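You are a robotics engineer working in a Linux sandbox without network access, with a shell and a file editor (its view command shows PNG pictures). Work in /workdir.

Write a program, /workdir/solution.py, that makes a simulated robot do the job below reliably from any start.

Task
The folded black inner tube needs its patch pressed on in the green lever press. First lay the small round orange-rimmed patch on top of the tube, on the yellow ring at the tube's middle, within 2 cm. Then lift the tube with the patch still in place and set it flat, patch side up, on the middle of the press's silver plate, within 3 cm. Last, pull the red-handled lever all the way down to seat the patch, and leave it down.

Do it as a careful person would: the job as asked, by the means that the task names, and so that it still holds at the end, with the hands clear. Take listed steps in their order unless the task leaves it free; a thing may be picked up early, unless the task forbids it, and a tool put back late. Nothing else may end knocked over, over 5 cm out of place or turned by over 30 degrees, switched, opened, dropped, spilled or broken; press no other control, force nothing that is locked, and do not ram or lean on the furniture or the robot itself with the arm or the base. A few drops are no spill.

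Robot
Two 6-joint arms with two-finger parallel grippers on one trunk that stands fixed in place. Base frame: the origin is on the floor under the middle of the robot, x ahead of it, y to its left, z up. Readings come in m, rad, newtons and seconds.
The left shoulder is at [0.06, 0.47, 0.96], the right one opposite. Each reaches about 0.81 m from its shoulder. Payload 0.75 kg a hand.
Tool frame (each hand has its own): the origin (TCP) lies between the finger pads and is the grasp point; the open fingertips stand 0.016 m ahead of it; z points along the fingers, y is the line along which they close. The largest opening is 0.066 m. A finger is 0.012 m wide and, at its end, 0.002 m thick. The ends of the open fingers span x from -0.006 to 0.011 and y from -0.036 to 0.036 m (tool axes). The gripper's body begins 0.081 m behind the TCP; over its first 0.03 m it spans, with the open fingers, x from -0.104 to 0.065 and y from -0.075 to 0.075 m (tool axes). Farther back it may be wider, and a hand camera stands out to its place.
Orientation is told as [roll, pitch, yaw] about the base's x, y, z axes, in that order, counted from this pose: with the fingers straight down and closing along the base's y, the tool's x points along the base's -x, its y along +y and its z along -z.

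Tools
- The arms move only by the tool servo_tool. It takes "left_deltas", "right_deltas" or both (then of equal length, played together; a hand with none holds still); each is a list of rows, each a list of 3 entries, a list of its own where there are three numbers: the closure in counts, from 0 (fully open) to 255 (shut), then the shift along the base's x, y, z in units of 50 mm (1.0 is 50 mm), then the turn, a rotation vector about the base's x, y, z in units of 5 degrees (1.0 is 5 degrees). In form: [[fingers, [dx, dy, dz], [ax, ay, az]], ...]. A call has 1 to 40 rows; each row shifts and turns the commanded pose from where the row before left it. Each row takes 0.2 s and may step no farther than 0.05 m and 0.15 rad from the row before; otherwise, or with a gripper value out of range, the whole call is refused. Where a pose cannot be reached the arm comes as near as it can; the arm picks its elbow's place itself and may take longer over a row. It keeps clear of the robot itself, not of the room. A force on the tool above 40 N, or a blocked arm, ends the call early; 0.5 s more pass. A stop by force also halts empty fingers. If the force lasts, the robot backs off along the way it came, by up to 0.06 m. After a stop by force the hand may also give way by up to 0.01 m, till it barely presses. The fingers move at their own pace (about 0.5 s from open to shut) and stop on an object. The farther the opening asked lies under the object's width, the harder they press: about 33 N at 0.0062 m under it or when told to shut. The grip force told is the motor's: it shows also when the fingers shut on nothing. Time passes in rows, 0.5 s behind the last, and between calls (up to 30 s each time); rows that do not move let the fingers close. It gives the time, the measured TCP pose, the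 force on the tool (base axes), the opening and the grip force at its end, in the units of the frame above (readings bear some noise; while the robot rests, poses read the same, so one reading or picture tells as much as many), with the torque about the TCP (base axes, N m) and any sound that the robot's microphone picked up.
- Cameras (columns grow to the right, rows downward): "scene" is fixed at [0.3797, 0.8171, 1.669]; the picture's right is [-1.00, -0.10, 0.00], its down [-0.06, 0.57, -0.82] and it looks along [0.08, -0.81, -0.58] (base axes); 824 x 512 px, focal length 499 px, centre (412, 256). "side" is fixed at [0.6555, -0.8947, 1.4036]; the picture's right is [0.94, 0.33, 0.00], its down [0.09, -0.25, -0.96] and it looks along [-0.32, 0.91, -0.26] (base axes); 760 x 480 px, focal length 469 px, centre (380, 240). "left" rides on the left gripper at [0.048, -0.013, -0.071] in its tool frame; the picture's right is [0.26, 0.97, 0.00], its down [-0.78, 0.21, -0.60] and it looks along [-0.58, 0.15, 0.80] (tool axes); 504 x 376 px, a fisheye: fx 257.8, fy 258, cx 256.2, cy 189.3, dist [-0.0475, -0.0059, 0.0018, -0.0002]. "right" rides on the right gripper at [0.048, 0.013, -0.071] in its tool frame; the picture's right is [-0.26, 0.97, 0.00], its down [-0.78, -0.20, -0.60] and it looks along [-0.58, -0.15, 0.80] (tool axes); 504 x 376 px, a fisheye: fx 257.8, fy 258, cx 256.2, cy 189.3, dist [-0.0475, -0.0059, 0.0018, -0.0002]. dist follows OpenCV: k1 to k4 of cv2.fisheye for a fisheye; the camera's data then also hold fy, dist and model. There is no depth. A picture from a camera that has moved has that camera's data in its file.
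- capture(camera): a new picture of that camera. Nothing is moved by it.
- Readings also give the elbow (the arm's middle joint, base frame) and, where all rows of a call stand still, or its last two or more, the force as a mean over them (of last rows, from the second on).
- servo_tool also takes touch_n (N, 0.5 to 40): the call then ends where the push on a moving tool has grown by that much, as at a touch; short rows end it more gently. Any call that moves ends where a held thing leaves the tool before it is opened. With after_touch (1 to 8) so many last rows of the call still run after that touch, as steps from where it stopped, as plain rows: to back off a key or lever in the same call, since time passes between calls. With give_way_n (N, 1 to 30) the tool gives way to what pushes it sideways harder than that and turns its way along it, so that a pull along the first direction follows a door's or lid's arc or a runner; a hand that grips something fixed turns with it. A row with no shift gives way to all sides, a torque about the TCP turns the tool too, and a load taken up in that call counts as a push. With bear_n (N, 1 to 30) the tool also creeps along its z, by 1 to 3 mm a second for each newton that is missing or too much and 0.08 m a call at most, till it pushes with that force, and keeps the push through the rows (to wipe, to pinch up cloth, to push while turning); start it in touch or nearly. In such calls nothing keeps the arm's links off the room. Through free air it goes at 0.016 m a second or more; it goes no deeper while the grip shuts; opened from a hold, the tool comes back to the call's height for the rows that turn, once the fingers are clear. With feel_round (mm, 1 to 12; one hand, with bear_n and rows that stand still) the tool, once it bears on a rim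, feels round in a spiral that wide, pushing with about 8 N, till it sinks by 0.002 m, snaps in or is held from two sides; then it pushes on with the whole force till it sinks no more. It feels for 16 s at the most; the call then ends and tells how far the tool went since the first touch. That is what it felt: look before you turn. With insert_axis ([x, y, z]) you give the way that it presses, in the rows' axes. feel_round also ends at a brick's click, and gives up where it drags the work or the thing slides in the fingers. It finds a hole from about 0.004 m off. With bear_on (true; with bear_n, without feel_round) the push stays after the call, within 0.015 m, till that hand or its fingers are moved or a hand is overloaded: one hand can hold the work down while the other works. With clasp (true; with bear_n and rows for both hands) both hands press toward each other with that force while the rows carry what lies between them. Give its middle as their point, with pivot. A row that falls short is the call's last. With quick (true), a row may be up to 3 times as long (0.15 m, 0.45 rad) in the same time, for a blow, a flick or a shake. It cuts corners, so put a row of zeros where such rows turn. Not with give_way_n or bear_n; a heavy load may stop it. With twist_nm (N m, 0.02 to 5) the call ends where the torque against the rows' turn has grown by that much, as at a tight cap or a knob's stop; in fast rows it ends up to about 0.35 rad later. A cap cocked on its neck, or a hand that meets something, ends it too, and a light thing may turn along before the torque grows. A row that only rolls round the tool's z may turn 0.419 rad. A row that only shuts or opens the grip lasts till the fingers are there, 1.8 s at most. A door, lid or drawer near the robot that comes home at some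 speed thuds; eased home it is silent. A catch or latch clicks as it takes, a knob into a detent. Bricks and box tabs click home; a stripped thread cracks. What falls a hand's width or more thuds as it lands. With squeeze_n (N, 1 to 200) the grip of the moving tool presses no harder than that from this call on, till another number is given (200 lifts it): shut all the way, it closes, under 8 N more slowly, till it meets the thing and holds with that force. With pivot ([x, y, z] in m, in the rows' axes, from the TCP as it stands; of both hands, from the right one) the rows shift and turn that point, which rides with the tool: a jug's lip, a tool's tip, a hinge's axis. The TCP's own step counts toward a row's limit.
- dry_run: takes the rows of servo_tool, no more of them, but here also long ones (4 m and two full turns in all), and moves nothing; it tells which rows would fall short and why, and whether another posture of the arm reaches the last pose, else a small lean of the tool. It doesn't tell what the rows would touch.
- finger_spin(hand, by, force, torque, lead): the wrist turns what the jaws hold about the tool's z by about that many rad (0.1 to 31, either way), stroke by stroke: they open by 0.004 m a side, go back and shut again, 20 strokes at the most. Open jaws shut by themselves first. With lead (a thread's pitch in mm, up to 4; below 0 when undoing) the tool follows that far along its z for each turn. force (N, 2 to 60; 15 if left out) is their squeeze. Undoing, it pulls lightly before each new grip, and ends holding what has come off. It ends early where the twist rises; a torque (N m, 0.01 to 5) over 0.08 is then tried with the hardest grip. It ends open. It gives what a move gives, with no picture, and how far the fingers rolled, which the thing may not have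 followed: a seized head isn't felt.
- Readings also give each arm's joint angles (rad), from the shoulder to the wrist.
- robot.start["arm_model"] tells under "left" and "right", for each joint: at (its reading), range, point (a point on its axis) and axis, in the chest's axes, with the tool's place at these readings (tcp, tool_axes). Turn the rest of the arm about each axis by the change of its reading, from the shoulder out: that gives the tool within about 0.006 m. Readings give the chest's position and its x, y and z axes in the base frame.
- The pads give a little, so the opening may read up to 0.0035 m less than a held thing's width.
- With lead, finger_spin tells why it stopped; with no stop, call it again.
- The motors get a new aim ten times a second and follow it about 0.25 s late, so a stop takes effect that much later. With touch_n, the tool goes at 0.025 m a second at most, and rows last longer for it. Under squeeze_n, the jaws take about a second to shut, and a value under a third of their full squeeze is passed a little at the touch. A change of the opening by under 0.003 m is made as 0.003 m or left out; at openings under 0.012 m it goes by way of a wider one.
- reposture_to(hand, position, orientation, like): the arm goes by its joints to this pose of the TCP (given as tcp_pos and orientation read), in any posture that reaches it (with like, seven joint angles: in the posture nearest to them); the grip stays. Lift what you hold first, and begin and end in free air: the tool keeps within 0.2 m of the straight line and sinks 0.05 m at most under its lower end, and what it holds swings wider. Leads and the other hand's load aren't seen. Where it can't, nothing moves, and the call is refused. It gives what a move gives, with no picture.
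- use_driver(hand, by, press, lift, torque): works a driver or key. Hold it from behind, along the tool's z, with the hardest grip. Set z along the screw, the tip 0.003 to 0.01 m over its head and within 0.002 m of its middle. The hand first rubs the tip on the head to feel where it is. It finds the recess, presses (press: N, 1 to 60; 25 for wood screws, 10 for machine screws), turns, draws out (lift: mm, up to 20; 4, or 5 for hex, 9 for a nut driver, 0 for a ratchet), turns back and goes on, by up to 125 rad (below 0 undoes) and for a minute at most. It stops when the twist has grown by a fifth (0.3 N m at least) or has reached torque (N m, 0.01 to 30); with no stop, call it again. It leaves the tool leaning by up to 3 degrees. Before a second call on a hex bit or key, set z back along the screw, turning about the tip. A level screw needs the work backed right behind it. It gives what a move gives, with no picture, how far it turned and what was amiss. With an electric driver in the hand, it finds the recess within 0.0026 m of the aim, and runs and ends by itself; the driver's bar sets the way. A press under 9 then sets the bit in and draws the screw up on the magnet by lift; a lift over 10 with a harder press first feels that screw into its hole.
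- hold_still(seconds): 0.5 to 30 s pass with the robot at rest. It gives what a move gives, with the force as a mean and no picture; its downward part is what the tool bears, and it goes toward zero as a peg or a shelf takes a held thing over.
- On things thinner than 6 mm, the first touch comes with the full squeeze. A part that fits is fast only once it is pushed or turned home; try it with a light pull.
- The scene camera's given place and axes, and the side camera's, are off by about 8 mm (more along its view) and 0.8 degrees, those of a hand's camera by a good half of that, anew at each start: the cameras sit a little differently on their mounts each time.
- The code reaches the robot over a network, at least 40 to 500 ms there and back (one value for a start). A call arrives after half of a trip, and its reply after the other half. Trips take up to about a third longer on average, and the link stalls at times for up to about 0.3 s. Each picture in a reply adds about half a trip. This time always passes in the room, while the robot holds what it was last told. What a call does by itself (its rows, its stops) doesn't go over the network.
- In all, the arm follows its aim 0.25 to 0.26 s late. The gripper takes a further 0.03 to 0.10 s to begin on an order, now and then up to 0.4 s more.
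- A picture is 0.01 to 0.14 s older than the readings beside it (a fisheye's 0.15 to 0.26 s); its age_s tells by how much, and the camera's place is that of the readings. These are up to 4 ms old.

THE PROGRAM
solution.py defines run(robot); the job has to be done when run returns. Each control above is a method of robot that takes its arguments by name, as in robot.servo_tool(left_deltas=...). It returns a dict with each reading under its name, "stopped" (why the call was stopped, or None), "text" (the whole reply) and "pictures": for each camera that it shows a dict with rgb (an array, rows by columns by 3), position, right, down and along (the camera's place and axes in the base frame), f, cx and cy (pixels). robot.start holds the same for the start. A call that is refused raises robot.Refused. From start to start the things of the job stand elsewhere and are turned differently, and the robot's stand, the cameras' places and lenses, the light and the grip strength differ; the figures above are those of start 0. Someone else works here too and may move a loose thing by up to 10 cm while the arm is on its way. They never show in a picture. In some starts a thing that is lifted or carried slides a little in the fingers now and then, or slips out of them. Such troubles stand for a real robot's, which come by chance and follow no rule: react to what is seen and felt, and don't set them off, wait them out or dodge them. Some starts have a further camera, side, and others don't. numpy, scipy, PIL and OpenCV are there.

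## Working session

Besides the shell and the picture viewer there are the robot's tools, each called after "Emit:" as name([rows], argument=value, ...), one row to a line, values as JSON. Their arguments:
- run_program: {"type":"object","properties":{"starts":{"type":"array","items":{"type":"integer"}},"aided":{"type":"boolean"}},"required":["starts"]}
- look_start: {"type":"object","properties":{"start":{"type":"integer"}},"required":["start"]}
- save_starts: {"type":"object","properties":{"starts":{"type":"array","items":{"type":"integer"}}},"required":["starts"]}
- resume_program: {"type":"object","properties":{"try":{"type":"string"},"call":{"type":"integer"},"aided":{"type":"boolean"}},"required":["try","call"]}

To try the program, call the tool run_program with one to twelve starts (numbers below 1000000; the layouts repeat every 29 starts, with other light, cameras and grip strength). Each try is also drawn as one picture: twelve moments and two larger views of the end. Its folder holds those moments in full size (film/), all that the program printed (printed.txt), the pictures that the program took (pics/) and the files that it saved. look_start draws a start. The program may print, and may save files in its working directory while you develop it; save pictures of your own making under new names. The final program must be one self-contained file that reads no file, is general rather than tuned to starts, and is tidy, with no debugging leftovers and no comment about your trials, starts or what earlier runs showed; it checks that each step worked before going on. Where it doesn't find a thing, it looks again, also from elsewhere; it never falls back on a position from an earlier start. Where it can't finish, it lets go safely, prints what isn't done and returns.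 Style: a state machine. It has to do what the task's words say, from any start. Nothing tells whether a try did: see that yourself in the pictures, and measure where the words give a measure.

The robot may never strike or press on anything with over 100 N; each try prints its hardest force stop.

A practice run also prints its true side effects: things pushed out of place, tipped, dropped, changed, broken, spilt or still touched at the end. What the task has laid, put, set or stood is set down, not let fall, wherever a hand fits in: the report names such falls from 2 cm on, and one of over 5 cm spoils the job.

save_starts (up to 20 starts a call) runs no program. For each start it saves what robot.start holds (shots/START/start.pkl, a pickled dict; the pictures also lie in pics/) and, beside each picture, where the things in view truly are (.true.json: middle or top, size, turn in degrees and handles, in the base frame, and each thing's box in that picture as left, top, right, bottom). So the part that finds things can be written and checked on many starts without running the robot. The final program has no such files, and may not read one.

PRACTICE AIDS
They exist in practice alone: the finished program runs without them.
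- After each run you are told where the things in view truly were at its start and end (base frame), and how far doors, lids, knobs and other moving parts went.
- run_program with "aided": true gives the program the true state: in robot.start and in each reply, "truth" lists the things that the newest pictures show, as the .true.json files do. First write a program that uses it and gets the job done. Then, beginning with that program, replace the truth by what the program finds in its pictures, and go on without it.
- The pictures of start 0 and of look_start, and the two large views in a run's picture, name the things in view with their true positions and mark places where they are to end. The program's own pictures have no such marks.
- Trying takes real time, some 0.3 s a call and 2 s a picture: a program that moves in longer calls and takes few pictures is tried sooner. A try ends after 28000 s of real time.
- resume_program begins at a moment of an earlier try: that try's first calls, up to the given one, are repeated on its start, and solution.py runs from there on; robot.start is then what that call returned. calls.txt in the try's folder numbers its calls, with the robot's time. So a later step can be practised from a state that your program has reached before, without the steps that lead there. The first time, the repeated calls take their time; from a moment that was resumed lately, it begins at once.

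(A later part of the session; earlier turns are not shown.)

Emit:
run_program(starts=[610000,620006,630012,640018,650024,660030,670036,680042,690048,700054,710060,720066])

```text
start 610000: the program ran to its end; ended at 136 s after 84 calls; force stops 1, the hardest at 40 N; side effects: none; picture: runs/045_start610000/film.png
truly, at the start (base frame, m): tube patch middle [0.391, -0.154, 0.881], turned 139.0 degrees; folded inner tube middle [0.354, -0.01, 0.897], turned 90.0 degrees; vulcaniser plate top [0.44, 0.2, 0.9], turned -90.0 degrees; tube vulcaniser clamp lever middle [0.509, 0.2, 1.116], turned to 0.0 degrees (shut 0.0, open 40.0); tube vulcaniser switch middle [0.286, 0.32, 0.83], turned to 0.0 degrees (shut 0.0, open 90.0)
truly, at the end (base frame, m): tube patch middle [0.426, 0.21, 0.909], turned -144.0 degrees; folded inner tube middle [0.425, 0.204, 0.917], turned 140.0 degrees; vulcaniser plate top [0.44, 0.2, 0.9], turned -90.0 degrees; tube vulcaniser clamp lever middle [0.48, 0.2, 1.009], turned to 38.1 degrees (shut 0.0, open 40.0); tube vulcaniser switch middle [0.286, 0.32, 0.83], turned to 0.0 degrees (shut 0.0, open 90.0)
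truly, parts that move: tube vulcaniser clamp lever turns from 0 (shut) to 40 (open) degrees: 0 at the start, 0 to 38.2 on the way, 38.1 at the end; tube vulcaniser switch turns from 0 (shut) to 90 (open) degrees: 0 at the start, 0 to 0 on the way, 0 at the end
Done: the patch is on the tube, the tube is on the plate and the lever is down.

start 620006: the program ran to its end; ended at 136 s after 90 calls; force stops 1, the hardest at 40 N; side effects: none; picture: runs/045_start620006/film.png
truly, at the start (base frame, m): tube patch middle [0.628, -0.148, 0.881], turned -90.0 degrees; folded inner tube middle [0.492, -0.029, 0.897], turned 90.0 degrees; vulcaniser plate top [0.54, 0.2, 0.9], turned -90.0 degrees; tube vulcaniser clamp lever middle [0.609, 0.2, 1.116], turned to 0.0 degrees (shut 0.0, open 40.0); tube vulcaniser switch middle [0.386, 0.32, 0.83], turned to 0.0 degrees (shut 0.0, open 90.0)
truly, at the end (base frame, m): tube patch middle [0.523, 0.199, 0.909], turned -15.0 degrees; folded inner tube middle [0.525, 0.2, 0.917], turned 149.0 degrees; vulcaniser plate top [0.54, 0.2, 0.9], turned -90.0 degrees; tube vulcaniser clamp lever middle [0.58, 0.2, 1.009], turned to 38.2 degrees (shut 0.0, open 40.0); tube vulcaniser switch middle [0.386, 0.32, 0.83], turned to 0.0 degrees (shut 0.0, open 90.0)
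truly, parts that move: tube vulcaniser clamp lever turns from 0 (shut) to 40 (open) degrees: 0 at the start, 0 to 38.2 on the way, 38.2 at the end; tube vulcaniser switch turns from 0 (shut) to 90 (open) degrees: 0 at the start, 0 to 0 on the way, 0 at the end
Done: the patch is on the tube, the tube is on the plate and the lever is down.

start 630012: the program ran to its end; ended at 135 s after 87 calls; force stops 1, the hardest at 40 N; side effects: none; picture: runs/045_start630012/film.png
truly, at the start (base frame, m): tube patch middle [0.456, -0.157, 0.881], turned -146.0 degrees; folded inner tube middle [0.335, -0.08, 0.897], turned 90.0 degrees; vulcaniser plate top [0.44, 0.2, 0.9], turned -90.0 degrees; tube vulcaniser clamp lever middle [0.509, 0.2, 1.116], turned to 0.0 degrees (shut 0.0, open 40.0); tube vulcaniser switch middle [0.286, 0.32, 0.83], turned to 0.0 degrees (shut 0.0, open 90.0)
truly, at the end (base frame, m): tube patch middle [0.411, 0.206, 0.909], turned -104.0 degrees; folded inner tube middle [0.419, 0.2, 0.917], turned 127.0 degrees; vulcaniser plate top [0.44, 0.2, 0.9], turned -90.0 degrees; tube vulcaniser clamp lever middle [0.48, 0.2, 1.008], turned to 38.3 degrees (shut 0.0, open 40.0); tube vulcaniser switch middle [0.286, 0.32, 0.83], turned to 0.0 degrees (shut 0.0, open 90.0)
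truly, parts that move: tube vulcaniser clamp lever turns from 0 (shut) to 40 (open) degrees: 0 at the start, 0 to 38.3 on the way, 38.3 at the end; tube vulcaniser switch turns from 0 (shut) to 90 (open) degrees: 0 at the start, 0 to 0 on the way, 0 at the end
Done: the patch is on the tube, the tube is on the plate and the lever is down.

start 640018: the program ran to its end; ended at 139 s after 88 calls; force stops 0; side effects: none; picture: runs/045_start640018/film.png
truly, at the start (base frame, m): tube patch middle [0.611, -0.113, 0.881], turned -23.0 degrees; folded inner tube middle [0.491, -0.007, 0.897], turned 90.0 degrees; vulcaniser plate top [0.54, 0.2, 0.9], turned -90.0 degrees; tube vulcaniser clamp lever middle [0.609, 0.2, 1.116], turned to 0.0 degrees (shut 0.0, open 40.0); tube vulcaniser switch middle [0.386, 0.32, 0.83], turned to 0.0 degrees (shut 0.0, open 90.0)
truly, at the end (base frame, m): tube patch middle [0.519, 0.205, 0.909], turned 47.0 degrees; folded inner tube middle [0.525, 0.204, 0.917], turned 148.0 degrees; vulcaniser plate top [0.54, 0.2, 0.9], turned -90.0 degrees; tube vulcaniser clamp lever middle [0.58, 0.2, 1.008], turned to 38.2 degrees (shut 0.0, open 40.0); tube vulcaniser switch middle [0.386, 0.32, 0.83], turned to 0.0 degrees (shut 0.0, open 90.0)
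truly, parts that move: tube vulcaniser clamp lever turns from 0 (shut) to 40 (open) degrees: 0 at the start, 0 to 38.3 on the way, 38.2 at the end; tube vulcaniser switch turns from 0 (shut) to 90 (open) degrees: 0 at the start, 0 to 0 on the way, 0 at the end
Done: the patch is on the tube, the tube is on the plate and the lever is down.

start 650024: the program ran to its end; ended at 148 s after 106 calls; force stops 1, the hardest at 40 N; side effects: none; picture: runs/045_start650024/film.png
truly, at the start (base frame, m): tube patch middle [0.617, -0.097, 0.881], turned -171.0 degrees; folded inner tube middle [0.599, 0.109, 0.897], turned 90.0 degrees; vulcaniser plate top [0.64, 0.3, 0.9], turned -90.0 degrees; tube vulcaniser clamp lever middle [0.709, 0.3, 1.116], turned to 0.0 degrees (shut 0.0, open 40.0); tube vulcaniser switch middle [0.486, 0.42, 0.83], turned to 0.0 degrees (shut 0.0, open 90.0)
truly, at the end (base frame, m): tube patch middle [0.622, 0.298, 0.909], turned -112.0 degrees; folded inner tube middle [0.624, 0.299, 0.917], turned 146.0 degrees; vulcaniser plate top [0.64, 0.3, 0.9], turned -90.0 degrees; tube vulcaniser clamp lever middle [0.68, 0.3, 1.009], turned to 38.2 degrees (shut 0.0, open 40.0); tube vulcaniser switch middle [0.486, 0.42, 0.83], turned to 0.0 degrees (shut 0.0, open 90.0)
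truly, parts that move: tube vulcaniser clamp lever turns from 0 (shut) to 40 (open) degrees: 0 at the start, 0 to 38.3 on the way, 38.2 at the end; tube vulcaniser switch turns from 0 (shut) to 90 (open) degrees: 0 at the start, 0 to 0 on the way, 0 at the end
Done: the patch is on the tube, the tube is on the plate and the lever is down.

start 660030: the program ran to its end; ended at 136 s after 91 calls; force stops 1, the hardest at 40 N; side effects: none; picture: runs/045_start660030/film.png
truly, at the start (base frame, m): tube patch middle [0.573, -0.054, 0.881], turned 57.0 degrees; folded inner tube middle [0.586, 0.105, 0.897], turned 90.0 degrees; vulcaniser plate top [0.64, 0.3, 0.9], turned -90.0 degrees; tube vulcaniser clamp lever middle [0.709, 0.3, 1.116], turned to 0.0 degrees (shut 0.0, open 40.0); tube vulcaniser switch middle [0.486, 0.42, 0.83], turned to 0.0 degrees (shut 0.0, open 90.0)
truly, at the end (base frame, m): tube patch middle [0.63, 0.304, 0.909], turned 143.0 degrees; folded inner tube middle [0.629, 0.306, 0.917], turned 143.0 degrees; vulcaniser plate top [0.64, 0.3, 0.9], turned -90.0 degrees; tube vulcaniser clamp lever middle [0.68, 0.3, 1.009], turned to 38.1 degrees (shut 0.0, open 40.0); tube vulcaniser switch middle [0.486, 0.42, 0.83], turned to 0.0 degrees (shut 0.0, open 90.0)
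truly, parts that move: tube vulcaniser clamp lever turns from 0 (shut) to 40 (open) degrees: 0 at the start, 0 to 38.2 on the way, 38.1 at the end; tube vulcaniser switch turns from 0 (shut) to 90 (open) degrees: 0 at the start, 0 to 0 on the way, 0 at the end
Done: the patch is on the tube, the tube is on the plate and the lever is down.

start 670036: the program ran to its end; ended at 136 s after 85 calls; force stops 0; side effects: none; picture: runs/045_start670036/film.png
truly, at the start (base frame, m): tube patch middle [0.452, -0.17, 0.881], turned -2.0 degrees; folded inner tube middle [0.561, -0.091, 0.897], turned 90.0 degrees; vulcaniser plate top [0.54, 0.2, 0.9], turned -90.0 degrees; tube vulcaniser clamp lever middle [0.609, 0.2, 1.116], turned to 0.0 degrees (shut 0.0, open 40.0); tube vulcaniser switch middle [0.386, 0.32, 0.83], turned to 0.0 degrees (shut 0.0, open 90.0)
truly, at the end (base frame, m): tube patch middle [0.528, 0.198, 0.909], turned 36.0 degrees; folded inner tube middle [0.529, 0.195, 0.917], turned 134.0 degrees; vulcaniser plate top [0.54, 0.2, 0.9], turned -90.0 degrees; tube vulcaniser clamp lever middle [0.58, 0.2, 1.009], turned to 38.1 degrees (shut 0.0, open 40.0); tube vulcaniser switch middle [0.386, 0.32, 0.83], turned to 0.0 degrees (shut 0.0, open 90.0)
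truly, parts that move: tube vulcaniser clamp lever turns from 0 (shut) to 40 (open) degrees: 0 at the start, 0 to 38.3 on the way, 38.1 at the end; tube vulcaniser switch turns from 0 (shut) to 90 (open) degrees: 0 at the start, 0 to 0 on the way, 0 at the end
Done: the patch is on the tube, the tube is on the plate and the lever is down.

start 680042: the program ran to its end; ended at 158 s after 111 calls; force stops 1, the hardest at 40 N; side effects: none; picture: runs/045_start680042/film.png
truly, at the start (base frame, m): tube patch middle [0.628, -0.097, 0.881], turned -82.0 degrees; folded inner tube middle [0.64, 0.098, 0.897], turned 90.0 degrees; vulcaniser plate top [0.64, 0.3, 0.9], turned -90.0 degrees; tube vulcaniser clamp lever middle [0.709, 0.3, 1.116], turned to 0.0 degrees (shut 0.0, open 40.0); tube vulcaniser switch middle [0.486, 0.42, 0.83], turned to 0.0 degrees (shut 0.0, open 90.0)
truly, at the end (base frame, m): tube patch middle [0.628, 0.302, 0.909], turned -6.0 degrees; folded inner tube middle [0.626, 0.3, 0.917], turned 146.0 degrees; vulcaniser plate top [0.64, 0.3, 0.9], turned -90.0 degrees; tube vulcaniser clamp lever middle [0.68, 0.3, 1.009], turned to 38.1 degrees (shut 0.0, open 40.0); tube vulcaniser switch middle [0.486, 0.42, 0.83], turned to 0.0 degrees (shut 0.0, open 90.0)
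truly, parts that move: tube vulcaniser clamp lever turns from 0 (shut) to 40 (open) degrees: 0 at the start, 0 to 38.2 on the way, 38.1 at the end; tube vulcaniser switch turns from 0 (shut) to 90 (open) degrees: 0 at the start, 0 to 0 on the way, 0 at the end
Done: the patch is on the tube, the tube is on the plate and the lever is down.

start 690048: the program ran to its end; ended at 138 s after 107 calls; force stops 1, the hardest at 40 N; side effects: none; picture: runs/045_start690048/film.png
truly, at the start (base frame, m): tube patch middle [0.481, -0.1, 0.881], turned 170.0 degrees; folded inner tube middle [0.533, 0.09, 0.897], turned 90.0 degrees; vulcaniser plate top [0.59, 0.3, 0.9], turned -90.0 degrees; tube vulcaniser clamp lever middle [0.659, 0.3, 1.116], turned to 0.0 degrees (shut 0.0, open 40.0); tube vulcaniser switch middle [0.436, 0.42, 0.83], turned to 0.0 degrees (shut 0.0, open 90.0)
truly, at the end (base frame, m): tube patch middle [0.58, 0.3, 0.909], turned -132.0 degrees; folded inner tube middle [0.576, 0.306, 0.917], turned 147.0 degrees; vulcaniser plate top [0.59, 0.3, 0.9], turned -90.0 degrees; tube vulcaniser clamp lever middle [0.63, 0.3, 1.009], turned to 38.1 degrees (shut 0.0, open 40.0); tube vulcaniser switch middle [0.436, 0.42, 0.83], turned to 0.0 degrees (shut 0.0, open 90.0)
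truly, parts that move: tube vulcaniser clamp lever turns from 0 (shut) to 40 (open) degrees: 0 at the start, 0 to 38.2 on the way, 38.1 at the end; tube vulcaniser switch turns from 0 (shut) to 90 (open) degrees: 0 at the start, 0 to 0 on the way, 0 at the end
Done: the patch is on the tube, the tube is on the plate and the lever is down.

start 700054: the program ran to its end; ended at 167 s after 111 calls; force stops 1, the hardest at 40 N; side effects: none; picture: runs/045_start700054/film.png
truly, at the start (base frame, m): tube patch middle [0.358, -0.155, 0.881], turned 80.0 degrees; folded inner tube middle [0.549, -0.029, 0.897], turned 90.0 degrees; vulcaniser plate top [0.44, 0.2, 0.9], turned -90.0 degrees; tube vulcaniser clamp lever middle [0.509, 0.2, 1.116], turned to 0.0 degrees (shut 0.0, open 40.0); tube vulcaniser switch middle [0.286, 0.32, 0.83], turned to 0.0 degrees (shut 0.0, open 90.0)
truly, at the end (base frame, m): tube patch middle [0.429, 0.2, 0.909], turned 140.0 degrees; folded inner tube middle [0.422, 0.198, 0.917], turned 144.0 degrees; vulcaniser plate top [0.44, 0.2, 0.9], turned -90.0 degrees; tube vulcaniser clamp lever middle [0.48, 0.2, 1.009], turned to 38.1 degrees (shut 0.0, open 40.0); tube vulcaniser switch middle [0.286, 0.32, 0.83], turned to 0.0 degrees (shut 0.0, open 90.0)
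truly, parts that move: tube vulcaniser clamp lever turns from 0 (shut) to 40 (open) degrees: 0 at the start, 0 to 38.2 on the way, 38.1 at the end; tube vulcaniser switch turns from 0 (shut) to 90 (open) degrees: 0 at the start, 0 to 0 on the way, 0 at the end
Done: the patch is on the tube, the tube is on the plate and the lever is down.

start 710060: the program ran to its end; ended at 123 s after 79 calls; force stops 0; side effects: none; picture: runs/045_start710060/film.png
truly, at the start (base frame, m): tube patch middle [0.48, -0.046, 0.881], turned 90.0 degrees; folded inner tube middle [0.551, 0.082, 0.897], turned 90.0 degrees; vulcaniser plate top [0.59, 0.35, 0.9], turned -90.0 degrees; tube vulcaniser clamp lever middle [0.659, 0.35, 1.116], turned to 0.0 degrees (shut 0.0, open 40.0); tube vulcaniser switch middle [0.436, 0.47, 0.83], turned to 0.0 degrees (shut 0.0, open 90.0)
truly, at the end (base frame, m): tube patch middle [0.576, 0.354, 0.909], turned 147.0 degrees; folded inner tube middle [0.576, 0.352, 0.917], turned 140.0 degrees; vulcaniser plate top [0.59, 0.35, 0.9], turned -90.0 degrees; tube vulcaniser clamp lever middle [0.63, 0.35, 1.009], turned to 38.2 degrees (shut 0.0, open 40.0); tube vulcaniser switch middle [0.436, 0.47, 0.83], turned to 0.0 degrees (shut 0.0, open 90.0)
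truly, parts that move: tube vulcaniser clamp lever turns from 0 (shut) to 40 (open) degrees: 0 at the start, 0 to 38.3 on the way, 38.2 at the end; tube vulcaniser switch turns from 0 (shut) to 90 (open) degrees: 0 at the start, 0 to 0 on the way, 0 at the end
Done: the patch is on the tube, the tube is on the plate and the lever is down.

start 720066: the program ran to its end; ended at 133 s after 86 calls; force stops 1, the hardest at 40 N; side effects: none; picture: runs/045_start720066/film.png
truly, at the start (base frame, m): tube patch middle [0.519, -0.124, 0.881], turned 133.0 degrees; folded inner tube middle [0.605, -0.022, 0.897], turned 90.0 degrees; vulcaniser plate top [0.59, 0.25, 0.9], turned -90.0 degrees; tube vulcaniser clamp lever middle [0.659, 0.25, 1.116], turned to 0.0 degrees (shut 0.0, open 40.0); tube vulcaniser switch middle [0.436, 0.37, 0.83], turned to 0.0 degrees (shut 0.0, open 90.0)
truly, at the end (base frame, m): tube patch middle [0.568, 0.253, 0.909], turned -171.0 degrees; folded inner tube middle [0.572, 0.25, 0.917], turned 134.0 degrees; vulcaniser plate top [0.59, 0.25, 0.9], turned -90.0 degrees; tube vulcaniser clamp lever middle [0.63, 0.25, 1.008], turned to 38.2 degrees (shut 0.0, open 40.0); tube vulcaniser switch middle [0.436, 0.37, 0.83], turned to 0.0 degrees (shut 0.0, open 90.0)
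truly, parts that move: tube vulcaniser clamp lever turns from 0 (shut) to 40 (open) degrees: 0 at the start, 0 to 38.3 on the way, 38.2 at the end; tube vulcaniser switch turns from 0 (shut) to 90 (open) degrees: 0 at the start, 0 to 0 on the way, 0 at the end
Done: the patch is on the tube, the tube is on the plate and the lever is down.
```

```bash
cd /workdir && python3 -c "
done={s%29 for s in [610000, 620006, 630012, 640018, 650024, 660030, 670036, 680042, 690048, 700054, 710060, 720066]}
rest=[k for k in range(29) if k not in done]; print(len(rest))
print([29*(26000+311*i)+k for i,k in enumerate(rest)])"; cat t_epi.py; python3 t_epi.py 045
```

```text
17
[754000, 763020, 772040, 781060, 790080, 799100, 808120, 817140, 826160, 835180, 844200, 853220, 862240, 871260, 880292, 889312, 898332]
import glob,json,sys,re,numpy as np
def tip(j,side):
    s=1 if side=='left' else -1
    C=np.array([[0.26*s,0.97,0],[-0.78,0.205*s,-0.60],[-0.58,0.15*s,0.80]]).T   # camera axes in tool frame
    B=np.array([j['right'],j['down'],j['along']]).T
    R=B@np.linalg.inv(C); p=np.array(j['position'])-R@np.array([0.048,-0.013*s,-0.071])
    return p+R@np.array([0.0097,0,0.016])
def episodes(d):
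    P=[]
    for f in sorted(glob.glob(d+'/pics/*.json')):
        m=re.search(r'(\d+)_(left|right)\.json$',f)
        if m and int(m[1])>0: P.append((int(m[1]),m[2],tip(json.load(open(f)),m[2])))
    E=[];cur=[]
    for n,s,p in P:
        if p[2]<0.975: cur.append((n,s,p))
        elif cur: E.append(cur); cur=[]
    return [e for e in E]
for d in sorted(sum((glob.glob('runs/%s_start*'%p) for p in sys.argv[1:]),[])):
    out=[]
    for e in episodes(d):
        z=np.array([p[2] for _,_,p in e]); xy=np.array([p[:2] for _,_,p in e])
        # the grasp is the first local minimum after the descent
        g=next((i for i in range(1,len(z)-1) if z[i+1]>z[i]+0.008),None)
        if g is None: out.append('%s:nolift(%d)'%(e[0][1][0],len(z))); continue
        top=np.median(z[g+1:][z[g+1:]>z[g+1:].max()-0.013]); drop=(top-z[-1])*1e3
        out.append('%s:%s(%dmm,%d)'%(e[0][1][0],'set' if drop>8 else 'SLIP',np.linalg.norm(xy[-1]-xy[g])*1e3,drop))
    b=[l for l in open(d+'/printed.txt') if l.startswith('pick')]
    print(d[5:],' '.join(out),'| STOPs %d'%b[0].count('STOP') if b else '')
045_start610000 r:set(148mm,14) l:set(185mm,18) 
045_start620006 r:set(182mm,16) l:set(192mm,20) 
045_start630012 r:set(148mm,17) l:set(260mm,19) 
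045_start640018 r:set(159mm,16) l:set(175mm,18) 
045_start650024 r:set(108mm,23) l:set(141mm,13) l:set(156mm,20) 
045_start660030 l:set(142mm,19) l:set(218mm,19) 
045_start670036 r:set(135mm,14) l:set(276mm,24) 
045_start680042 r:set(117mm,21) l:set(150mm,16) l:set(182mm,20) 
045_start690048 l:set(191mm,21) l:set(195mm,17) l:set(17mm,17) 
045_start700054 r:set(226mm,10) l:SLIP(1mm,0) l:set(204mm,19) 
045_start710060 l:set(149mm,19) l:set(243mm,24) 
045_start720066 r:set(137mm,15) l:set(267mm,23) 
```

View /workdir/runs/045_start630012/film.png

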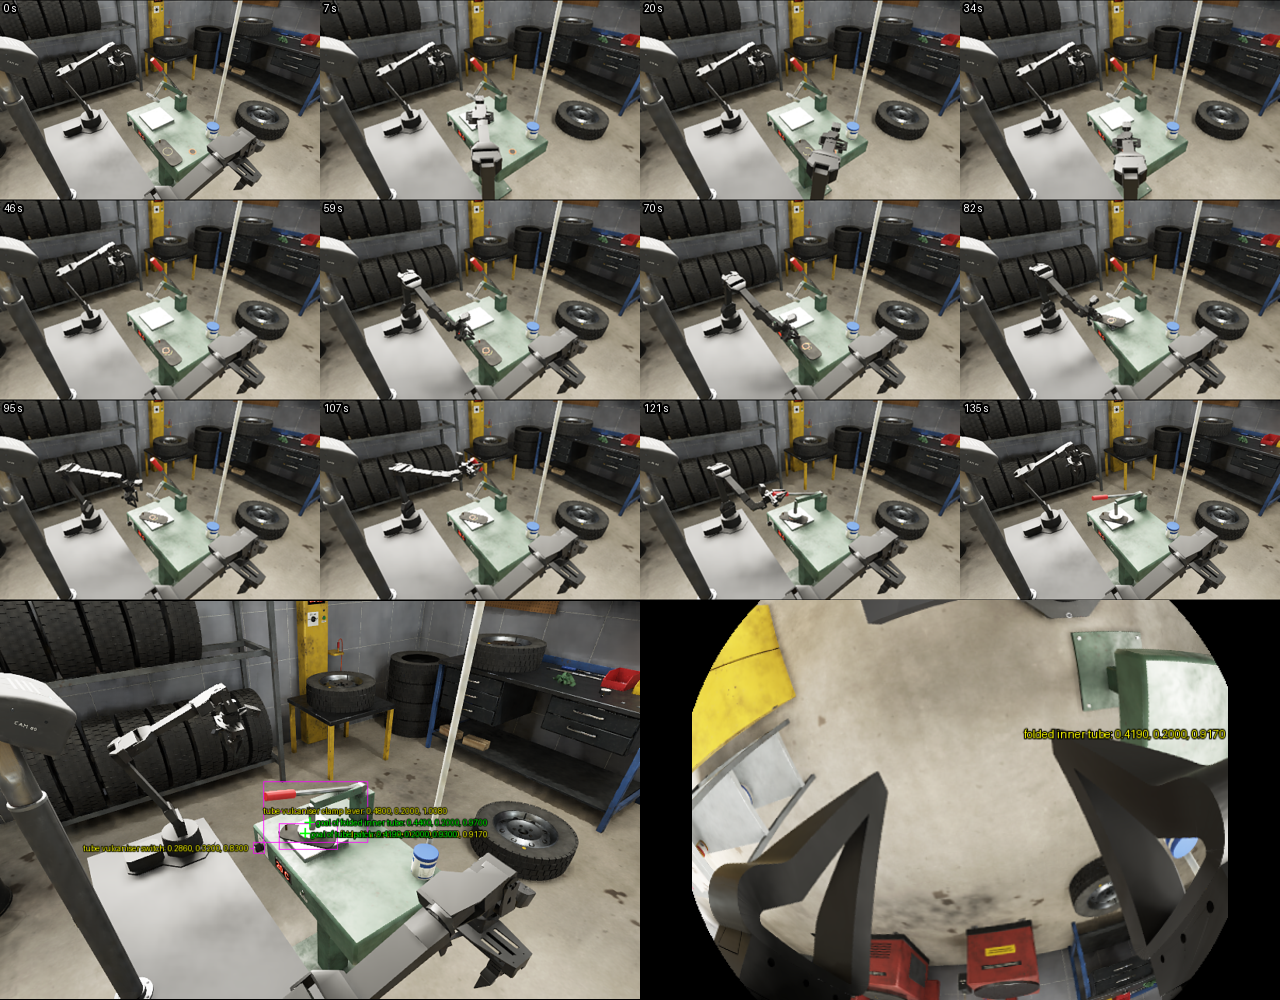

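Emit:
run_program(starts=[754000,763020,772040,781060,790080,799100,808120,817140,826160,835180,844200,853220])

```text
start 754000: the program ran to its end; ended at 138 s after 87 calls; force stops 1, the hardest at 40 N; side effects: none; picture: runs/046_start754000/film.png
truly, at the start (base frame, m): tube patch middle [0.642, -0.149, 0.881], turned 62.0 degrees; folded inner tube middle [0.548, 0.008, 0.897], turned 90.0 degrees; vulcaniser plate top [0.59, 0.25, 0.9], turned -90.0 degrees; tube vulcaniser clamp lever middle [0.659, 0.25, 1.116], turned to 0.0 degrees (shut 0.0, open 40.0); tube vulcaniser switch middle [0.436, 0.37, 0.83], turned to 0.0 degrees (shut 0.0, open 90.0)
truly, at the end (base frame, m): tube patch middle [0.567, 0.258, 0.909], turned 140.0 degrees; folded inner tube middle [0.573, 0.252, 0.917], turned 138.0 degrees; vulcaniser plate top [0.59, 0.25, 0.9], turned -90.0 degrees; tube vulcaniser clamp lever middle [0.63, 0.25, 1.008], turned to 38.2 degrees (shut 0.0, open 40.0); tube vulcaniser switch middle [0.436, 0.37, 0.83], turned to 0.0 degrees (shut 0.0, open 90.0)
truly, parts that move: tube vulcaniser clamp lever turns from 0 (shut) to 40 (open) degrees: 0 at the start, 0 to 38.3 on the way, 38.2 at the end; tube vulcaniser switch turns from 0 (shut) to 90 (open) degrees: 0 at the start, 0 to 0 on the way, 0 at the end
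Done: the patch is on the tube, the tube is on the plate and the lever is down.

start 763020: the program ran to its end; ended at 168 s after 107 calls; force stops 1, the hardest at 40 N; side effects: none; picture: runs/046_start763020/film.png
truly, at the start (base frame, m): tube patch middle [0.597, -0.115, 0.881], turned -39.0 degrees; folded inner tube middle [0.568, 0.036, 0.897], turned 90.0 degrees; vulcaniser plate top [0.59, 0.25, 0.9], turned -90.0 degrees; tube vulcaniser clamp lever middle [0.659, 0.25, 1.116], turned to 0.0 degrees (shut 0.0, open 40.0); tube vulcaniser switch middle [0.436, 0.37, 0.83], turned to 0.0 degrees (shut 0.0, open 90.0)
truly, at the end (base frame, m): tube patch middle [0.568, 0.247, 0.909], turned 54.0 degrees; folded inner tube middle [0.57, 0.247, 0.917], turned 147.0 degrees; vulcaniser plate top [0.59, 0.25, 0.9], turned -90.0 degrees; tube vulcaniser clamp lever middle [0.63, 0.25, 1.008], turned to 38.2 degrees (shut 0.0, open 40.0)
truly, parts that move: tube vulcaniser clamp lever turns from 0 (shut) to 40 (open) degrees: 0 at the start, 0 to 38.3 on the way, 38.2 at the end; tube vulcaniser switch turns from 0 (shut) to 90 (open) degrees: 0 at the start, 0 to 0 on the way, 0 at the end
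Done: the patch is on the tube, the tube is on the plate and the lever is down.

start 772040: the program ran to its end; ended at 172 s after 109 calls; force stops 1, the hardest at 40 N; side effects: none; picture: runs/046_start772040/film.png
truly, at the start (base frame, m): tube patch middle [0.554, -0.091, 0.881], turned 75.0 degrees; folded inner tube middle [0.571, 0.092, 0.897], turned 90.0 degrees; vulcaniser plate top [0.64, 0.3, 0.9], turned -90.0 degrees; tube vulcaniser clamp lever middle [0.709, 0.3, 1.116], turned to 0.0 degrees (shut 0.0, open 40.0); tube vulcaniser switch middle [0.486, 0.42, 0.83], turned to 0.0 degrees (shut 0.0, open 90.0)
truly, at the end (base frame, m): tube patch middle [0.622, 0.305, 0.909], turned 161.0 degrees; folded inner tube middle [0.626, 0.304, 0.917], turned 150.0 degrees; vulcaniser plate top [0.64, 0.3, 0.9], turned -90.0 degrees; tube vulcaniser clamp lever middle [0.68, 0.3, 1.009], turned to 38.2 degrees (shut 0.0, open 40.0); tube vulcaniser switch middle [0.486, 0.42, 0.83], turned to 0.0 degrees (shut 0.0, open 90.0)
truly, parts that move: tube vulcaniser clamp lever turns from 0 (shut) to 40 (open) degrees: 0 at the start, 0 to 38.2 on the way, 38.2 at the end; tube vulcaniser switch turns from 0 (shut) to 90 (open) degrees: 0 at the start, 0 to 0 on the way, 0 at the end
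Done: the patch is on the tube, the tube is on the plate and the lever is down.

start 781060: the program ran to its end; ended at 175 s after 106 calls; force stops 1, the hardest at 40 N; side effects: none; picture: runs/046_start781060/film.png
truly, at the start (base frame, m): tube patch middle [0.321, -0.095, 0.881], turned -22.0 degrees; folded inner tube middle [0.479, -0.08, 0.897], turned 90.0 degrees; vulcaniser plate top [0.44, 0.2, 0.9], turned -90.0 degrees; tube vulcaniser clamp lever middle [0.509, 0.2, 1.116], turned to 0.0 degrees (shut 0.0, open 40.0); tube vulcaniser switch middle [0.286, 0.32, 0.83], turned to 0.0 degrees (shut 0.0, open 90.0)
truly, at the end (base frame, m): tube patch middle [0.43, 0.206, 0.909], turned 12.0 degrees; folded inner tube middle [0.426, 0.208, 0.917], turned 133.0 degrees; vulcaniser plate top [0.44, 0.2, 0.9], turned -90.0 degrees; tube vulcaniser clamp lever middle [0.48, 0.2, 1.009], turned to 38.1 degrees (shut 0.0, open 40.0); tube vulcaniser switch middle [0.286, 0.32, 0.83], turned to 0.0 degrees (shut 0.0, open 90.0)
truly, parts that move: tube vulcaniser clamp lever turns from 0 (shut) to 40 (open) degrees: 0 at the start, 0 to 38.2 on the way, 38.1 at the end; tube vulcaniser switch turns from 0 (shut) to 90 (open) degrees: 0 at the start, 0 to 0 on the way, 0 at the end
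Done: the patch is on the tube, the tube is on the plate and the lever is down.

start 790080: the program ran to its end; ended at 128 s after 91 calls; force stops 1, the hardest at 40 N; side effects: none; picture: runs/046_start790080/film.png
truly, at the start (base frame, m): tube patch middle [0.602, -0.054, 0.881], turned 173.0 degrees; folded inner tube middle [0.485, -0.008, 0.897], turned 90.0 degrees; vulcaniser plate top [0.54, 0.2, 0.9], turned -90.0 degrees; tube vulcaniser clamp lever middle [0.609, 0.2, 1.116], turned to 0.0 degrees (shut 0.0, open 40.0); tube vulcaniser switch middle [0.386, 0.32, 0.83], turned to 0.0 degrees (shut 0.0, open 90.0)
truly, at the end (base frame, m): tube patch middle [0.525, 0.203, 0.909], turned -117.0 degrees; folded inner tube middle [0.526, 0.203, 0.917], turned 149.0 degrees; vulcaniser plate top [0.54, 0.2, 0.9], turned -90.0 degrees; tube vulcaniser clamp lever middle [0.58, 0.2, 1.009], turned to 38.2 degrees (shut 0.0, open 40.0); tube vulcaniser switch middle [0.386, 0.32, 0.83], turned to 0.0 degrees (shut 0.0, open 90.0)
truly, parts that move: tube vulcaniser clamp lever turns from 0 (shut) to 40 (open) degrees: 0 at the start, 0 to 38.3 on the way, 38.2 at the end; tube vulcaniser switch turns from 0 (shut) to 90 (open) degrees: 0 at the start, 0 to 0 on the way, 0 at the end
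Done: the patch is on the tube, the tube is on the plate and the lever is down.

start 799100: the program ran to its end; ended at 135 s after 86 calls; force stops 1, the hardest at 40 N; side effects: none; picture: runs/046_start799100/film.png
truly, at the start (base frame, m): tube patch middle [0.486, -0.021, 0.881], turned -79.0 degrees; folded inner tube middle [0.563, -0.001, 0.897], turned 90.0 degrees; vulcaniser plate top [0.59, 0.25, 0.9], turned -90.0 degrees; tube vulcaniser clamp lever middle [0.659, 0.25, 1.116], turned to 0.0 degrees (shut 0.0, open 40.0); tube vulcaniser switch middle [0.436, 0.37, 0.83], turned to 0.0 degrees (shut 0.0, open 90.0)
truly, at the end (base frame, m): tube patch middle [0.578, 0.252, 0.909], turned -18.0 degrees; folded inner tube middle [0.575, 0.25, 0.917], turned 134.0 degrees; vulcaniser plate top [0.59, 0.25, 0.9], turned -90.0 degrees; tube vulcaniser clamp lever middle [0.63, 0.25, 1.009], turned to 38.2 degrees (shut 0.0, open 40.0); tube vulcaniser switch middle [0.436, 0.37, 0.83], turned to 0.0 degrees (shut 0.0, open 90.0)
truly, parts that move: tube vulcaniser clamp lever turns from 0 (shut) to 40 (open) degrees: 0 at the start, 0 to 38.2 on the way, 38.2 at the end; tube vulcaniser switch turns from 0 (shut) to 90 (open) degrees: 0 at the start, 0 to 0 on the way, 0 at the end
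Done: the patch is on the tube, the tube is on the plate and the lever is down.

start 808120: the program ran to its end; ended at 122 s after 86 calls; force stops 1, the hardest at 40 N; side effects: none; picture: runs/046_start808120/film.png
truly, at the start (base frame, m): tube patch middle [0.531, -0.137, 0.881], turned 1.0 degrees; folded inner tube middle [0.505, 0.02, 0.897], turned 90.0 degrees; vulcaniser plate top [0.59, 0.25, 0.9], turned -90.0 degrees; tube vulcaniser clamp lever middle [0.659, 0.25, 1.116], turned to 0.0 degrees (shut 0.0, open 40.0); tube vulcaniser switch middle [0.436, 0.37, 0.83], turned to 0.0 degrees (shut 0.0, open 90.0)
truly, at the end (base frame, m): tube patch middle [0.574, 0.26, 0.909], turned 52.0 degrees; folded inner tube middle [0.577, 0.256, 0.917], turned 139.0 degrees; vulcaniser plate top [0.59, 0.25, 0.9], turned -90.0 degrees; tube vulcaniser clamp lever middle [0.63, 0.25, 1.009], turned to 38.2 degrees (shut 0.0, open 40.0); tube vulcaniser switch middle [0.436, 0.37, 0.83], turned to 0.0 degrees (shut 0.0, open 90.0)
truly, parts that move: tube vulcaniser clamp lever turns from 0 (shut) to 40 (open) degrees: 0 at the start, 0 to 38.3 on the way, 38.2 at the end; tube vulcaniser switch turns from 0 (shut) to 90 (open) degrees: 0 at the start, 0 to 0 on the way, 0 at the end
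Done: the patch is on the tube, the tube is on the plate and the lever is down.

start 817140: the program ran to its end; ended at 154 s after 102 calls; force stops 1, the hardest at 40 N; side effects: none; picture: runs/046_start817140/film.png
truly, at the start (base frame, m): tube patch middle [0.438, -0.202, 0.881], turned -80.0 degrees; folded inner tube middle [0.523, -0.062, 0.897], turned 90.0 degrees; vulcaniser plate top [0.54, 0.2, 0.9], turned -90.0 degrees; tube vulcaniser clamp lever middle [0.609, 0.2, 1.116], turned to 0.0 degrees (shut 0.0, open 40.0); tube vulcaniser switch middle [0.386, 0.32, 0.83], turned to 0.0 degrees (shut 0.0, open 90.0)
truly, at the end (base frame, m): tube patch middle [0.52, 0.204, 0.909], turned -34.0 degrees; folded inner tube middle [0.522, 0.199, 0.917], turned 149.0 degrees; vulcaniser plate top [0.54, 0.2, 0.9], turned -90.0 degrees; tube vulcaniser clamp lever middle [0.58, 0.2, 1.008], turned to 38.2 degrees (shut 0.0, open 40.0); tube vulcaniser switch middle [0.386, 0.32, 0.83], turned to 0.0 degrees (shut 0.0, open 90.0)
truly, parts that move: tube vulcaniser clamp lever turns from 0 (shut) to 40 (open) degrees: 0 at the start, 0 to 38.3 on the way, 38.2 at the end; tube vulcaniser switch turns from 0 (shut) to 90 (open) degrees: 0 at the start, 0 to 0 on the way, 0 at the end
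Done: the patch is on the tube, the tube is on the plate and the lever is down.

start 826160: the program ran to its end; ended at 172 s after 105 calls; force stops 1, the hardest at 40 N; side effects: none; picture: runs/046_start826160/film.png
truly, at the start (base frame, m): tube patch middle [0.591, -0.141, 0.881], turned -39.0 degrees; folded inner tube middle [0.556, 0.04, 0.897], turned 90.0 degrees; vulcaniser plate top [0.64, 0.25, 0.9], turned -90.0 degrees; tube vulcaniser clamp lever middle [0.709, 0.25, 1.116], turned to 0.0 degrees (shut 0.0, open 40.0); tube vulcaniser switch middle [0.486, 0.37, 0.83], turned to 0.0 degrees (shut 0.0, open 90.0)
truly, at the end (base frame, m): tube patch middle [0.625, 0.256, 0.909], turned -14.0 degrees; folded inner tube middle [0.626, 0.254, 0.917], turned 136.0 degrees; vulcaniser plate top [0.64, 0.25, 0.9], turned -90.0 degrees; tube vulcaniser clamp lever middle [0.68, 0.25, 1.009], turned to 38.2 degrees (shut 0.0, open 40.0); tube vulcaniser switch middle [0.486, 0.37, 0.83], turned to 0.0 degrees (shut 0.0, open 90.0)
truly, parts that move: tube vulcaniser clamp lever turns from 0 (shut) to 40 (open) degrees: 0 at the start, 0 to 38.2 on the way, 38.2 at the end; tube vulcaniser switch turns from 0 (shut) to 90 (open) degrees: 0 at the start, 0 to 0 on the way, 0 at the end
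Done: the patch is on the tube, the tube is on the plate and the lever is down.

start 835180: the program ran to its end; ended at 134 s after 90 calls; force stops 1, the hardest at 40 N; side effects: none; picture: runs/046_start835180/film.png
truly, at the start (base frame, m): tube patch middle [0.631, -0.141, 0.881], turned 52.0 degrees; folded inner tube middle [0.587, 0.037, 0.897], turned 90.0 degrees; vulcaniser plate top [0.64, 0.25, 0.9], turned -90.0 degrees; tube vulcaniser clamp lever middle [0.709, 0.25, 1.116], turned to 0.0 degrees (shut 0.0, open 40.0); tube vulcaniser switch middle [0.486, 0.37, 0.83], turned to 0.0 degrees (shut 0.0, open 90.0)
truly, at the end (base frame, m): tube patch middle [0.626, 0.258, 0.909], turned 105.0 degrees; folded inner tube middle [0.631, 0.253, 0.917], turned 134.0 degrees; vulcaniser plate top [0.64, 0.25, 0.9], turned -90.0 degrees; tube vulcaniser clamp lever middle [0.68, 0.25, 1.009], turned to 38.1 degrees (shut 0.0, open 40.0); tube vulcaniser switch middle [0.486, 0.37, 0.83], turned to 0.0 degrees (shut 0.0, open 90.0)
truly, parts that move: tube vulcaniser clamp lever turns from 0 (shut) to 40 (open) degrees: 0 at the start, 0 to 38.2 on the way, 38.1 at the end; tube vulcaniser switch turns from 0 (shut) to 90 (open) degrees: 0 at the start, 0 to 0 on the way, 0 at the end
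Done: the patch is on the tube, the tube is on the plate and the lever is down.

start 844200: the program ran to its end; ended at 188 s after 111 calls; force stops 0; side effects: none; picture: runs/046_start844200/film.png
truly, at the start (base frame, m): tube patch middle [0.516, -0.103, 0.881], turned 39.0 degrees; folded inner tube middle [0.634, -0.054, 0.897], turned 90.0 degrees; vulcaniser plate top [0.59, 0.25, 0.9], turned -90.0 degrees; tube vulcaniser clamp lever middle [0.659, 0.25, 1.116], turned to 0.0 degrees (shut 0.0, open 40.0); tube vulcaniser switch middle [0.436, 0.37, 0.83], turned to 0.0 degrees (shut 0.0, open 90.0)
truly, at the end (base frame, m): tube patch middle [0.575, 0.247, 0.909], turned 94.0 degrees; folded inner tube middle [0.575, 0.248, 0.917], turned 117.0 degrees; vulcaniser plate top [0.59, 0.25, 0.9], turned -90.0 degrees; tube vulcaniser clamp lever middle [0.63, 0.25, 1.009], turned to 38.2 degrees (shut 0.0, open 40.0); tube vulcaniser switch middle [0.436, 0.37, 0.83], turned to 0.0 degrees (shut 0.0, open 90.0)
truly, parts that move: tube vulcaniser clamp lever turns from 0 (shut) to 40 (open) degrees: 0 at the start, 0 to 38.2 on the way, 38.2 at the end; tube vulcaniser switch turns from 0 (shut) to 90 (open) degrees: 0 at the start, 0 to 0 on the way, 0 at the end
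Done: the patch is on the tube, the tube is on the plate and the lever is down.

start 853220: the program ran to its end; ended at 158 s after 116 calls; force stops 1, the hardest at 40 N; side effects: none; picture: runs/046_start853220/film.png
truly, at the start (base frame, m): tube patch middle [0.621, -0.071, 0.881], turned 157.0 degrees; folded inner tube middle [0.586, 0.079, 0.897], turned 90.0 degrees; vulcaniser plate top [0.59, 0.3, 0.9], turned -90.0 degrees; tube vulcaniser clamp lever middle [0.659, 0.3, 1.116], turned to 0.0 degrees (shut 0.0, open 40.0); tube vulcaniser switch middle [0.436, 0.42, 0.83], turned to 0.0 degrees (shut 0.0, open 90.0)
truly, at the end (base frame, m): tube patch middle [0.576, 0.302, 0.909], turned -111.0 degrees; folded inner tube middle [0.577, 0.299, 0.917], turned 146.0 degrees; vulcaniser plate top [0.59, 0.3, 0.9], turned -90.0 degrees; tube vulcaniser clamp lever middle [0.63, 0.3, 1.009], turned to 38.2 degrees (shut 0.0, open 40.0); tube vulcaniser switch middle [0.436, 0.42, 0.83], turned to 0.0 degrees (shut 0.0, open 90.0)
truly, parts that move: tube vulcaniser clamp lever turns from 0 (shut) to 40 (open) degrees: 0 at the start, 0 to 38.2 on the way, 38.2 at the end; tube vulcaniser switch turns from 0 (shut) to 90 (open) degrees: 0 at the start, 0 to 0 on the way, 0 at the end
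Done: the patch is on the tube, the tube is on the plate and the lever is down.
```

Emit:
run_program(starts=[862240,871260,880292,889312,898332])

```text
start 862240: the program ran to its end; ended at 132 s after 87 calls; force stops 0; side effects: none; picture: runs/047_start862240/film.png
truly, at the start (base frame, m): tube patch middle [0.533, -0.079, 0.881], turned -71.0 degrees; folded inner tube middle [0.431, 0.063, 0.897], turned 90.0 degrees; vulcaniser plate top [0.54, 0.3, 0.9], turned -90.0 degrees; tube vulcaniser clamp lever middle [0.609, 0.3, 1.116], turned to 0.0 degrees (shut 0.0, open 40.0); tube vulcaniser switch middle [0.386, 0.42, 0.83], turned to 0.0 degrees (shut 0.0, open 90.0)
truly, at the end (base frame, m): tube patch middle [0.527, 0.309, 0.909], turned 3.0 degrees; folded inner tube middle [0.527, 0.306, 0.917], turned 143.0 degrees; vulcaniser plate top [0.54, 0.3, 0.9], turned -90.0 degrees; tube vulcaniser clamp lever middle [0.58, 0.3, 1.009], turned to 38.2 degrees (shut 0.0, open 40.0); tube vulcaniser switch middle [0.386, 0.42, 0.83], turned to 0.0 degrees (shut 0.0, open 90.0)
truly, parts that move: tube vulcaniser clamp lever turns from 0 (shut) to 40 (open) degrees: 0 at the start, 0 to 38.3 on the way, 38.2 at the end; tube vulcaniser switch turns from 0 (shut) to 90 (open) degrees: 0 at the start, 0 to 0 on the way, 0 at the end
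Done: the patch is on the tube, the tube is on the plate and the lever is down.

start 871260: the program ran to its end; ended at 141 s after 85 calls; force stops 0; side effects: none; picture: runs/047_start871260/film.png
truly, at the start (base frame, m): tube patch middle [0.589, -0.068, 0.881], turned -149.0 degrees; folded inner tube middle [0.486, 0.061, 0.897], turned 90.0 degrees; vulcaniser plate top [0.59, 0.3, 0.9], turned -90.0 degrees; tube vulcaniser clamp lever middle [0.659, 0.3, 1.116], turned to 0.0 degrees (shut 0.0, open 40.0); tube vulcaniser switch middle [0.436, 0.42, 0.83], turned to 0.0 degrees (shut 0.0, open 90.0)
truly, at the end (base frame, m): tube patch middle [0.57, 0.309, 0.909], turned -89.0 degrees; folded inner tube middle [0.576, 0.308, 0.917], turned 143.0 degrees; vulcaniser plate top [0.59, 0.3, 0.9], turned -90.0 degrees; tube vulcaniser clamp lever middle [0.63, 0.3, 1.008], turned to 38.2 degrees (shut 0.0, open 40.0)
truly, parts that move: tube vulcaniser clamp lever turns from 0 (shut) to 40 (open) degrees: 0 at the start, 0 to 38.3 on the way, 38.2 at the end; tube vulcaniser switch turns from 0 (shut) to 90 (open) degrees: 0 at the start, 0 to 0 on the way, 0 at the end
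Done: the patch is on the tube, the tube is on the plate and the lever is down.

start 880292: the program ran to its end; ended at 130 s after 86 calls; force stops 1, the hardest at 40 N; side effects: none; picture: runs/047_start880292/film.png
truly, at the start (base frame, m): tube patch middle [0.536, -0.196, 0.881], turned 0.0 degrees; folded inner tube middle [0.491, -0.037, 0.897], turned 90.0 degrees; vulcaniser plate top [0.54, 0.2, 0.9], turned -90.0 degrees; tube vulcaniser clamp lever middle [0.609, 0.2, 1.116], turned to 0.0 degrees (shut 0.0, open 40.0); tube vulcaniser switch middle [0.386, 0.32, 0.83], turned to 0.0 degrees (shut 0.0, open 90.0)
truly, at the end (base frame, m): tube patch middle [0.521, 0.202, 0.909], turned 76.0 degrees; folded inner tube middle [0.524, 0.202, 0.917], turned 150.0 degrees; vulcaniser plate top [0.54, 0.2, 0.9], turned -90.0 degrees; tube vulcaniser clamp lever middle [0.58, 0.2, 1.009], turned to 38.2 degrees (shut 0.0, open 40.0); tube vulcaniser switch middle [0.386, 0.32, 0.83], turned to 0.0 degrees (shut 0.0, open 90.0)
truly, parts that move: tube vulcaniser clamp lever turns from 0 (shut) to 40 (open) degrees: 0 at the start, 0 to 38.3 on the way, 38.2 at the end; tube vulcaniser switch turns from 0 (shut) to 90 (open) degrees: 0 at the start, 0 to 0 on the way, 0 at the end
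Done: the patch is on the tube, the tube is on the plate and the lever is down.

start 889312: the program ran to its end; ended at 145 s after 103 calls; force stops 1, the hardest at 40 N; side effects: none; picture: runs/047_start889312/film.png
truly, at the start (base frame, m): tube patch middle [0.452, -0.085, 0.881], turned 99.0 degrees; folded inner tube middle [0.538, -0.048, 0.897], turned 90.0 degrees; vulcaniser plate top [0.54, 0.2, 0.9], turned -90.0 degrees; tube vulcaniser clamp lever middle [0.609, 0.2, 1.116], turned to 0.0 degrees (shut 0.0, open 40.0); tube vulcaniser switch middle [0.386, 0.32, 0.83], turned to 0.0 degrees (shut 0.0, open 90.0)
truly, at the end (base frame, m): tube patch middle [0.524, 0.201, 0.909], turned 146.0 degrees; folded inner tube middle [0.523, 0.201, 0.917], turned 140.0 degrees; vulcaniser plate top [0.54, 0.2, 0.9], turned -90.0 degrees; tube vulcaniser clamp lever middle [0.58, 0.2, 1.009], turned to 38.2 degrees (shut 0.0, open 40.0); tube vulcaniser switch middle [0.386, 0.32, 0.83], turned to 0.0 degrees (shut 0.0, open 90.0)
truly, parts that move: tube vulcaniser clamp lever turns from 0 (shut) to 40 (open) degrees: 0 at the start, 0 to 38.2 on the way, 38.2 at the end; tube vulcaniser switch turns from 0 (shut) to 90 (open) degrees: 0 at the start, 0 to 0 on the way, 0 at the end
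Done: the patch is on the tube, the tube is on the plate and the lever is down.

start 898332: the program ran to its end; ended at 175 s after 109 calls; force stops 1, the hardest at 40 N; side effects: none; picture: runs/047_start898332/film.png
truly, at the start (base frame, m): tube patch middle [0.597, -0.125, 0.881], turned 37.0 degrees; folded inner tube middle [0.616, 0.028, 0.897], turned 90.0 degrees; vulcaniser plate top [0.64, 0.25, 0.9], turned -90.0 degrees; tube vulcaniser clamp lever middle [0.709, 0.25, 1.116], turned to 0.0 degrees (shut 0.0, open 40.0); tube vulcaniser switch middle [0.486, 0.37, 0.83], turned to 0.0 degrees (shut 0.0, open 90.0)
truly, at the end (base frame, m): tube patch middle [0.625, 0.259, 0.909], turned 80.0 degrees; folded inner tube middle [0.624, 0.257, 0.917], turned 148.0 degrees; vulcaniser plate top [0.64, 0.25, 0.9], turned -90.0 degrees; tube vulcaniser clamp lever middle [0.68, 0.25, 1.009], turned to 38.1 degrees (shut 0.0, open 40.0); tube vulcaniser switch middle [0.486, 0.37, 0.83], turned to 0.0 degrees (shut 0.0, open 90.0)
truly, parts that move: tube vulcaniser clamp lever turns from 0 (shut) to 40 (open) degrees: 0 at the start, 0 to 38.2 on the way, 38.1 at the end; tube vulcaniser switch turns from 0 (shut) to 90 (open) degrees: 0 at the start, 0 to 0 on the way, 0 at the end
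Done: the patch is on the tube, the tube is on the plate and the lever is down.
```

```bash
cd /workdir && python3 t_epi.py 045 046 047; cmp solution.py final_v3.py && echo final; head -5 runs/046_start763020/calls.txt; cat lk2.py; for s in 045_start700054 046_start763020 046_start781060 046_start844200; do echo $s; grep -i -E "stop|left the" runs/$s/calls.txt | head -3; done
```

```text
045_start610000 r:set(148mm,14) l:set(185mm,18) 
045_start620006 r:set(182mm,16) l:set(192mm,20) 
045_start630012 r:set(148mm,17) l:set(260mm,19) 
045_start640018 r:set(159mm,16) l:set(175mm,18) 
045_start650024 r:set(108mm,23) l:set(141mm,13) l:set(156mm,20) 
045_start660030 l:set(142mm,19) l:set(218mm,19) 
045_start670036 r:set(135mm,14) l:set(276mm,24) 
045_start680042 r:set(117mm,21) l:set(150mm,16) l:set(182mm,20) 
045_start690048 l:set(191mm,21) l:set(195mm,17) l:set(17mm,17) 
045_start700054 r:set(226mm,10) l:SLIP(1mm,0) l:set(204mm,19) 
045_start710060 l:set(149mm,19) l:set(243mm,24) 
045_start720066 r:set(137mm,15) l:set(267mm,23) 
046_start754000 r:set(189mm,19) l:set(221mm,21) 
046_start763020 r:SLIP(49mm,0) r:set(102mm,15) l:set(188mm,20) 
046_start772040 r:set(53mm,25) l:set(139mm,18) l:set(173mm,20) 
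046_start781060 r:nolift(4) r:set(165mm,15) l:set(286mm,21) 
046_start790080 r:nolift(1) r:set(108mm,14) l:set(176mm,18) 
046_start799100 r:set(86mm,10) l:set(230mm,18) 
046_start808120 r:set(159mm,14) l:set(208mm,18) 
046_start817140 r:nolift(4) r:set(169mm,12) l:set(233mm,19) 
046_start826160 r:set(183mm,16) l:nolift(5) l:set(181mm,17) 
046_start835180 r:set(189mm,16) l:set(190mm,15) 
046_start844200 r:set(128mm,12) l:SLIP(1mm,0) l:set(306mm,17) 
046_start853220 r:set(154mm,24) l:set(124mm,17) l:set(197mm,21) 
047_start862240 r:set(173mm,16) l:set(220mm,16) 
047_start871260 r:set(166mm,17) l:set(217mm,17) 
047_start880292 r:set(167mm,15) l:set(201mm,20) 
047_start889312 r:set(95mm,14) l:SLIP(3mm,0) l:set(193mm,18) 
047_start898332 r:set(119mm,25) l:set(86mm,19) l:set(196mm,18) 
final
1 0.3 s capture
2 8.1 s servo_tool
3 8.3 s capture
4 11.9 s servo_tool
5 12.2 s capture
from nv import *
# usage: lk2.py cols scale name RUN:idx,idx ...   (guess in yellow, raw fit by edge agreement)
cols=int(sys.argv[1]); k=float(sys.argv[2]); name=sys.argv[3]; ims=[]
M={'press':plate_model,'tube':tube_model,'patch':patch_model}
for a in sys.argv[4:]:
    run,idx=a.split(':'); idx=[int(i) for i in idx.split(',')]
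    for n in notes(run,name):
        if n['idx'] not in idx: continue
        v=n['view']; items=[(n['guess'],M[name],(255,255,0))]
        if n['ok']: items.append((v.camera@n['cam2'].inverse()@n['res'],M[name],None))
        im=full(v,items,'%s %d %s'%(run[-2:],n['idx'],n['ok']),k); im=(255*(im/255.)**.75).astype(np.uint8)
        ims.append(cv2.resize(im,(int(504*k),int(376*k)),interpolation=cv2.INTER_AREA))
show(ims,cols)
045_start700054
046_start763020
046_start781060
046_start844200
```

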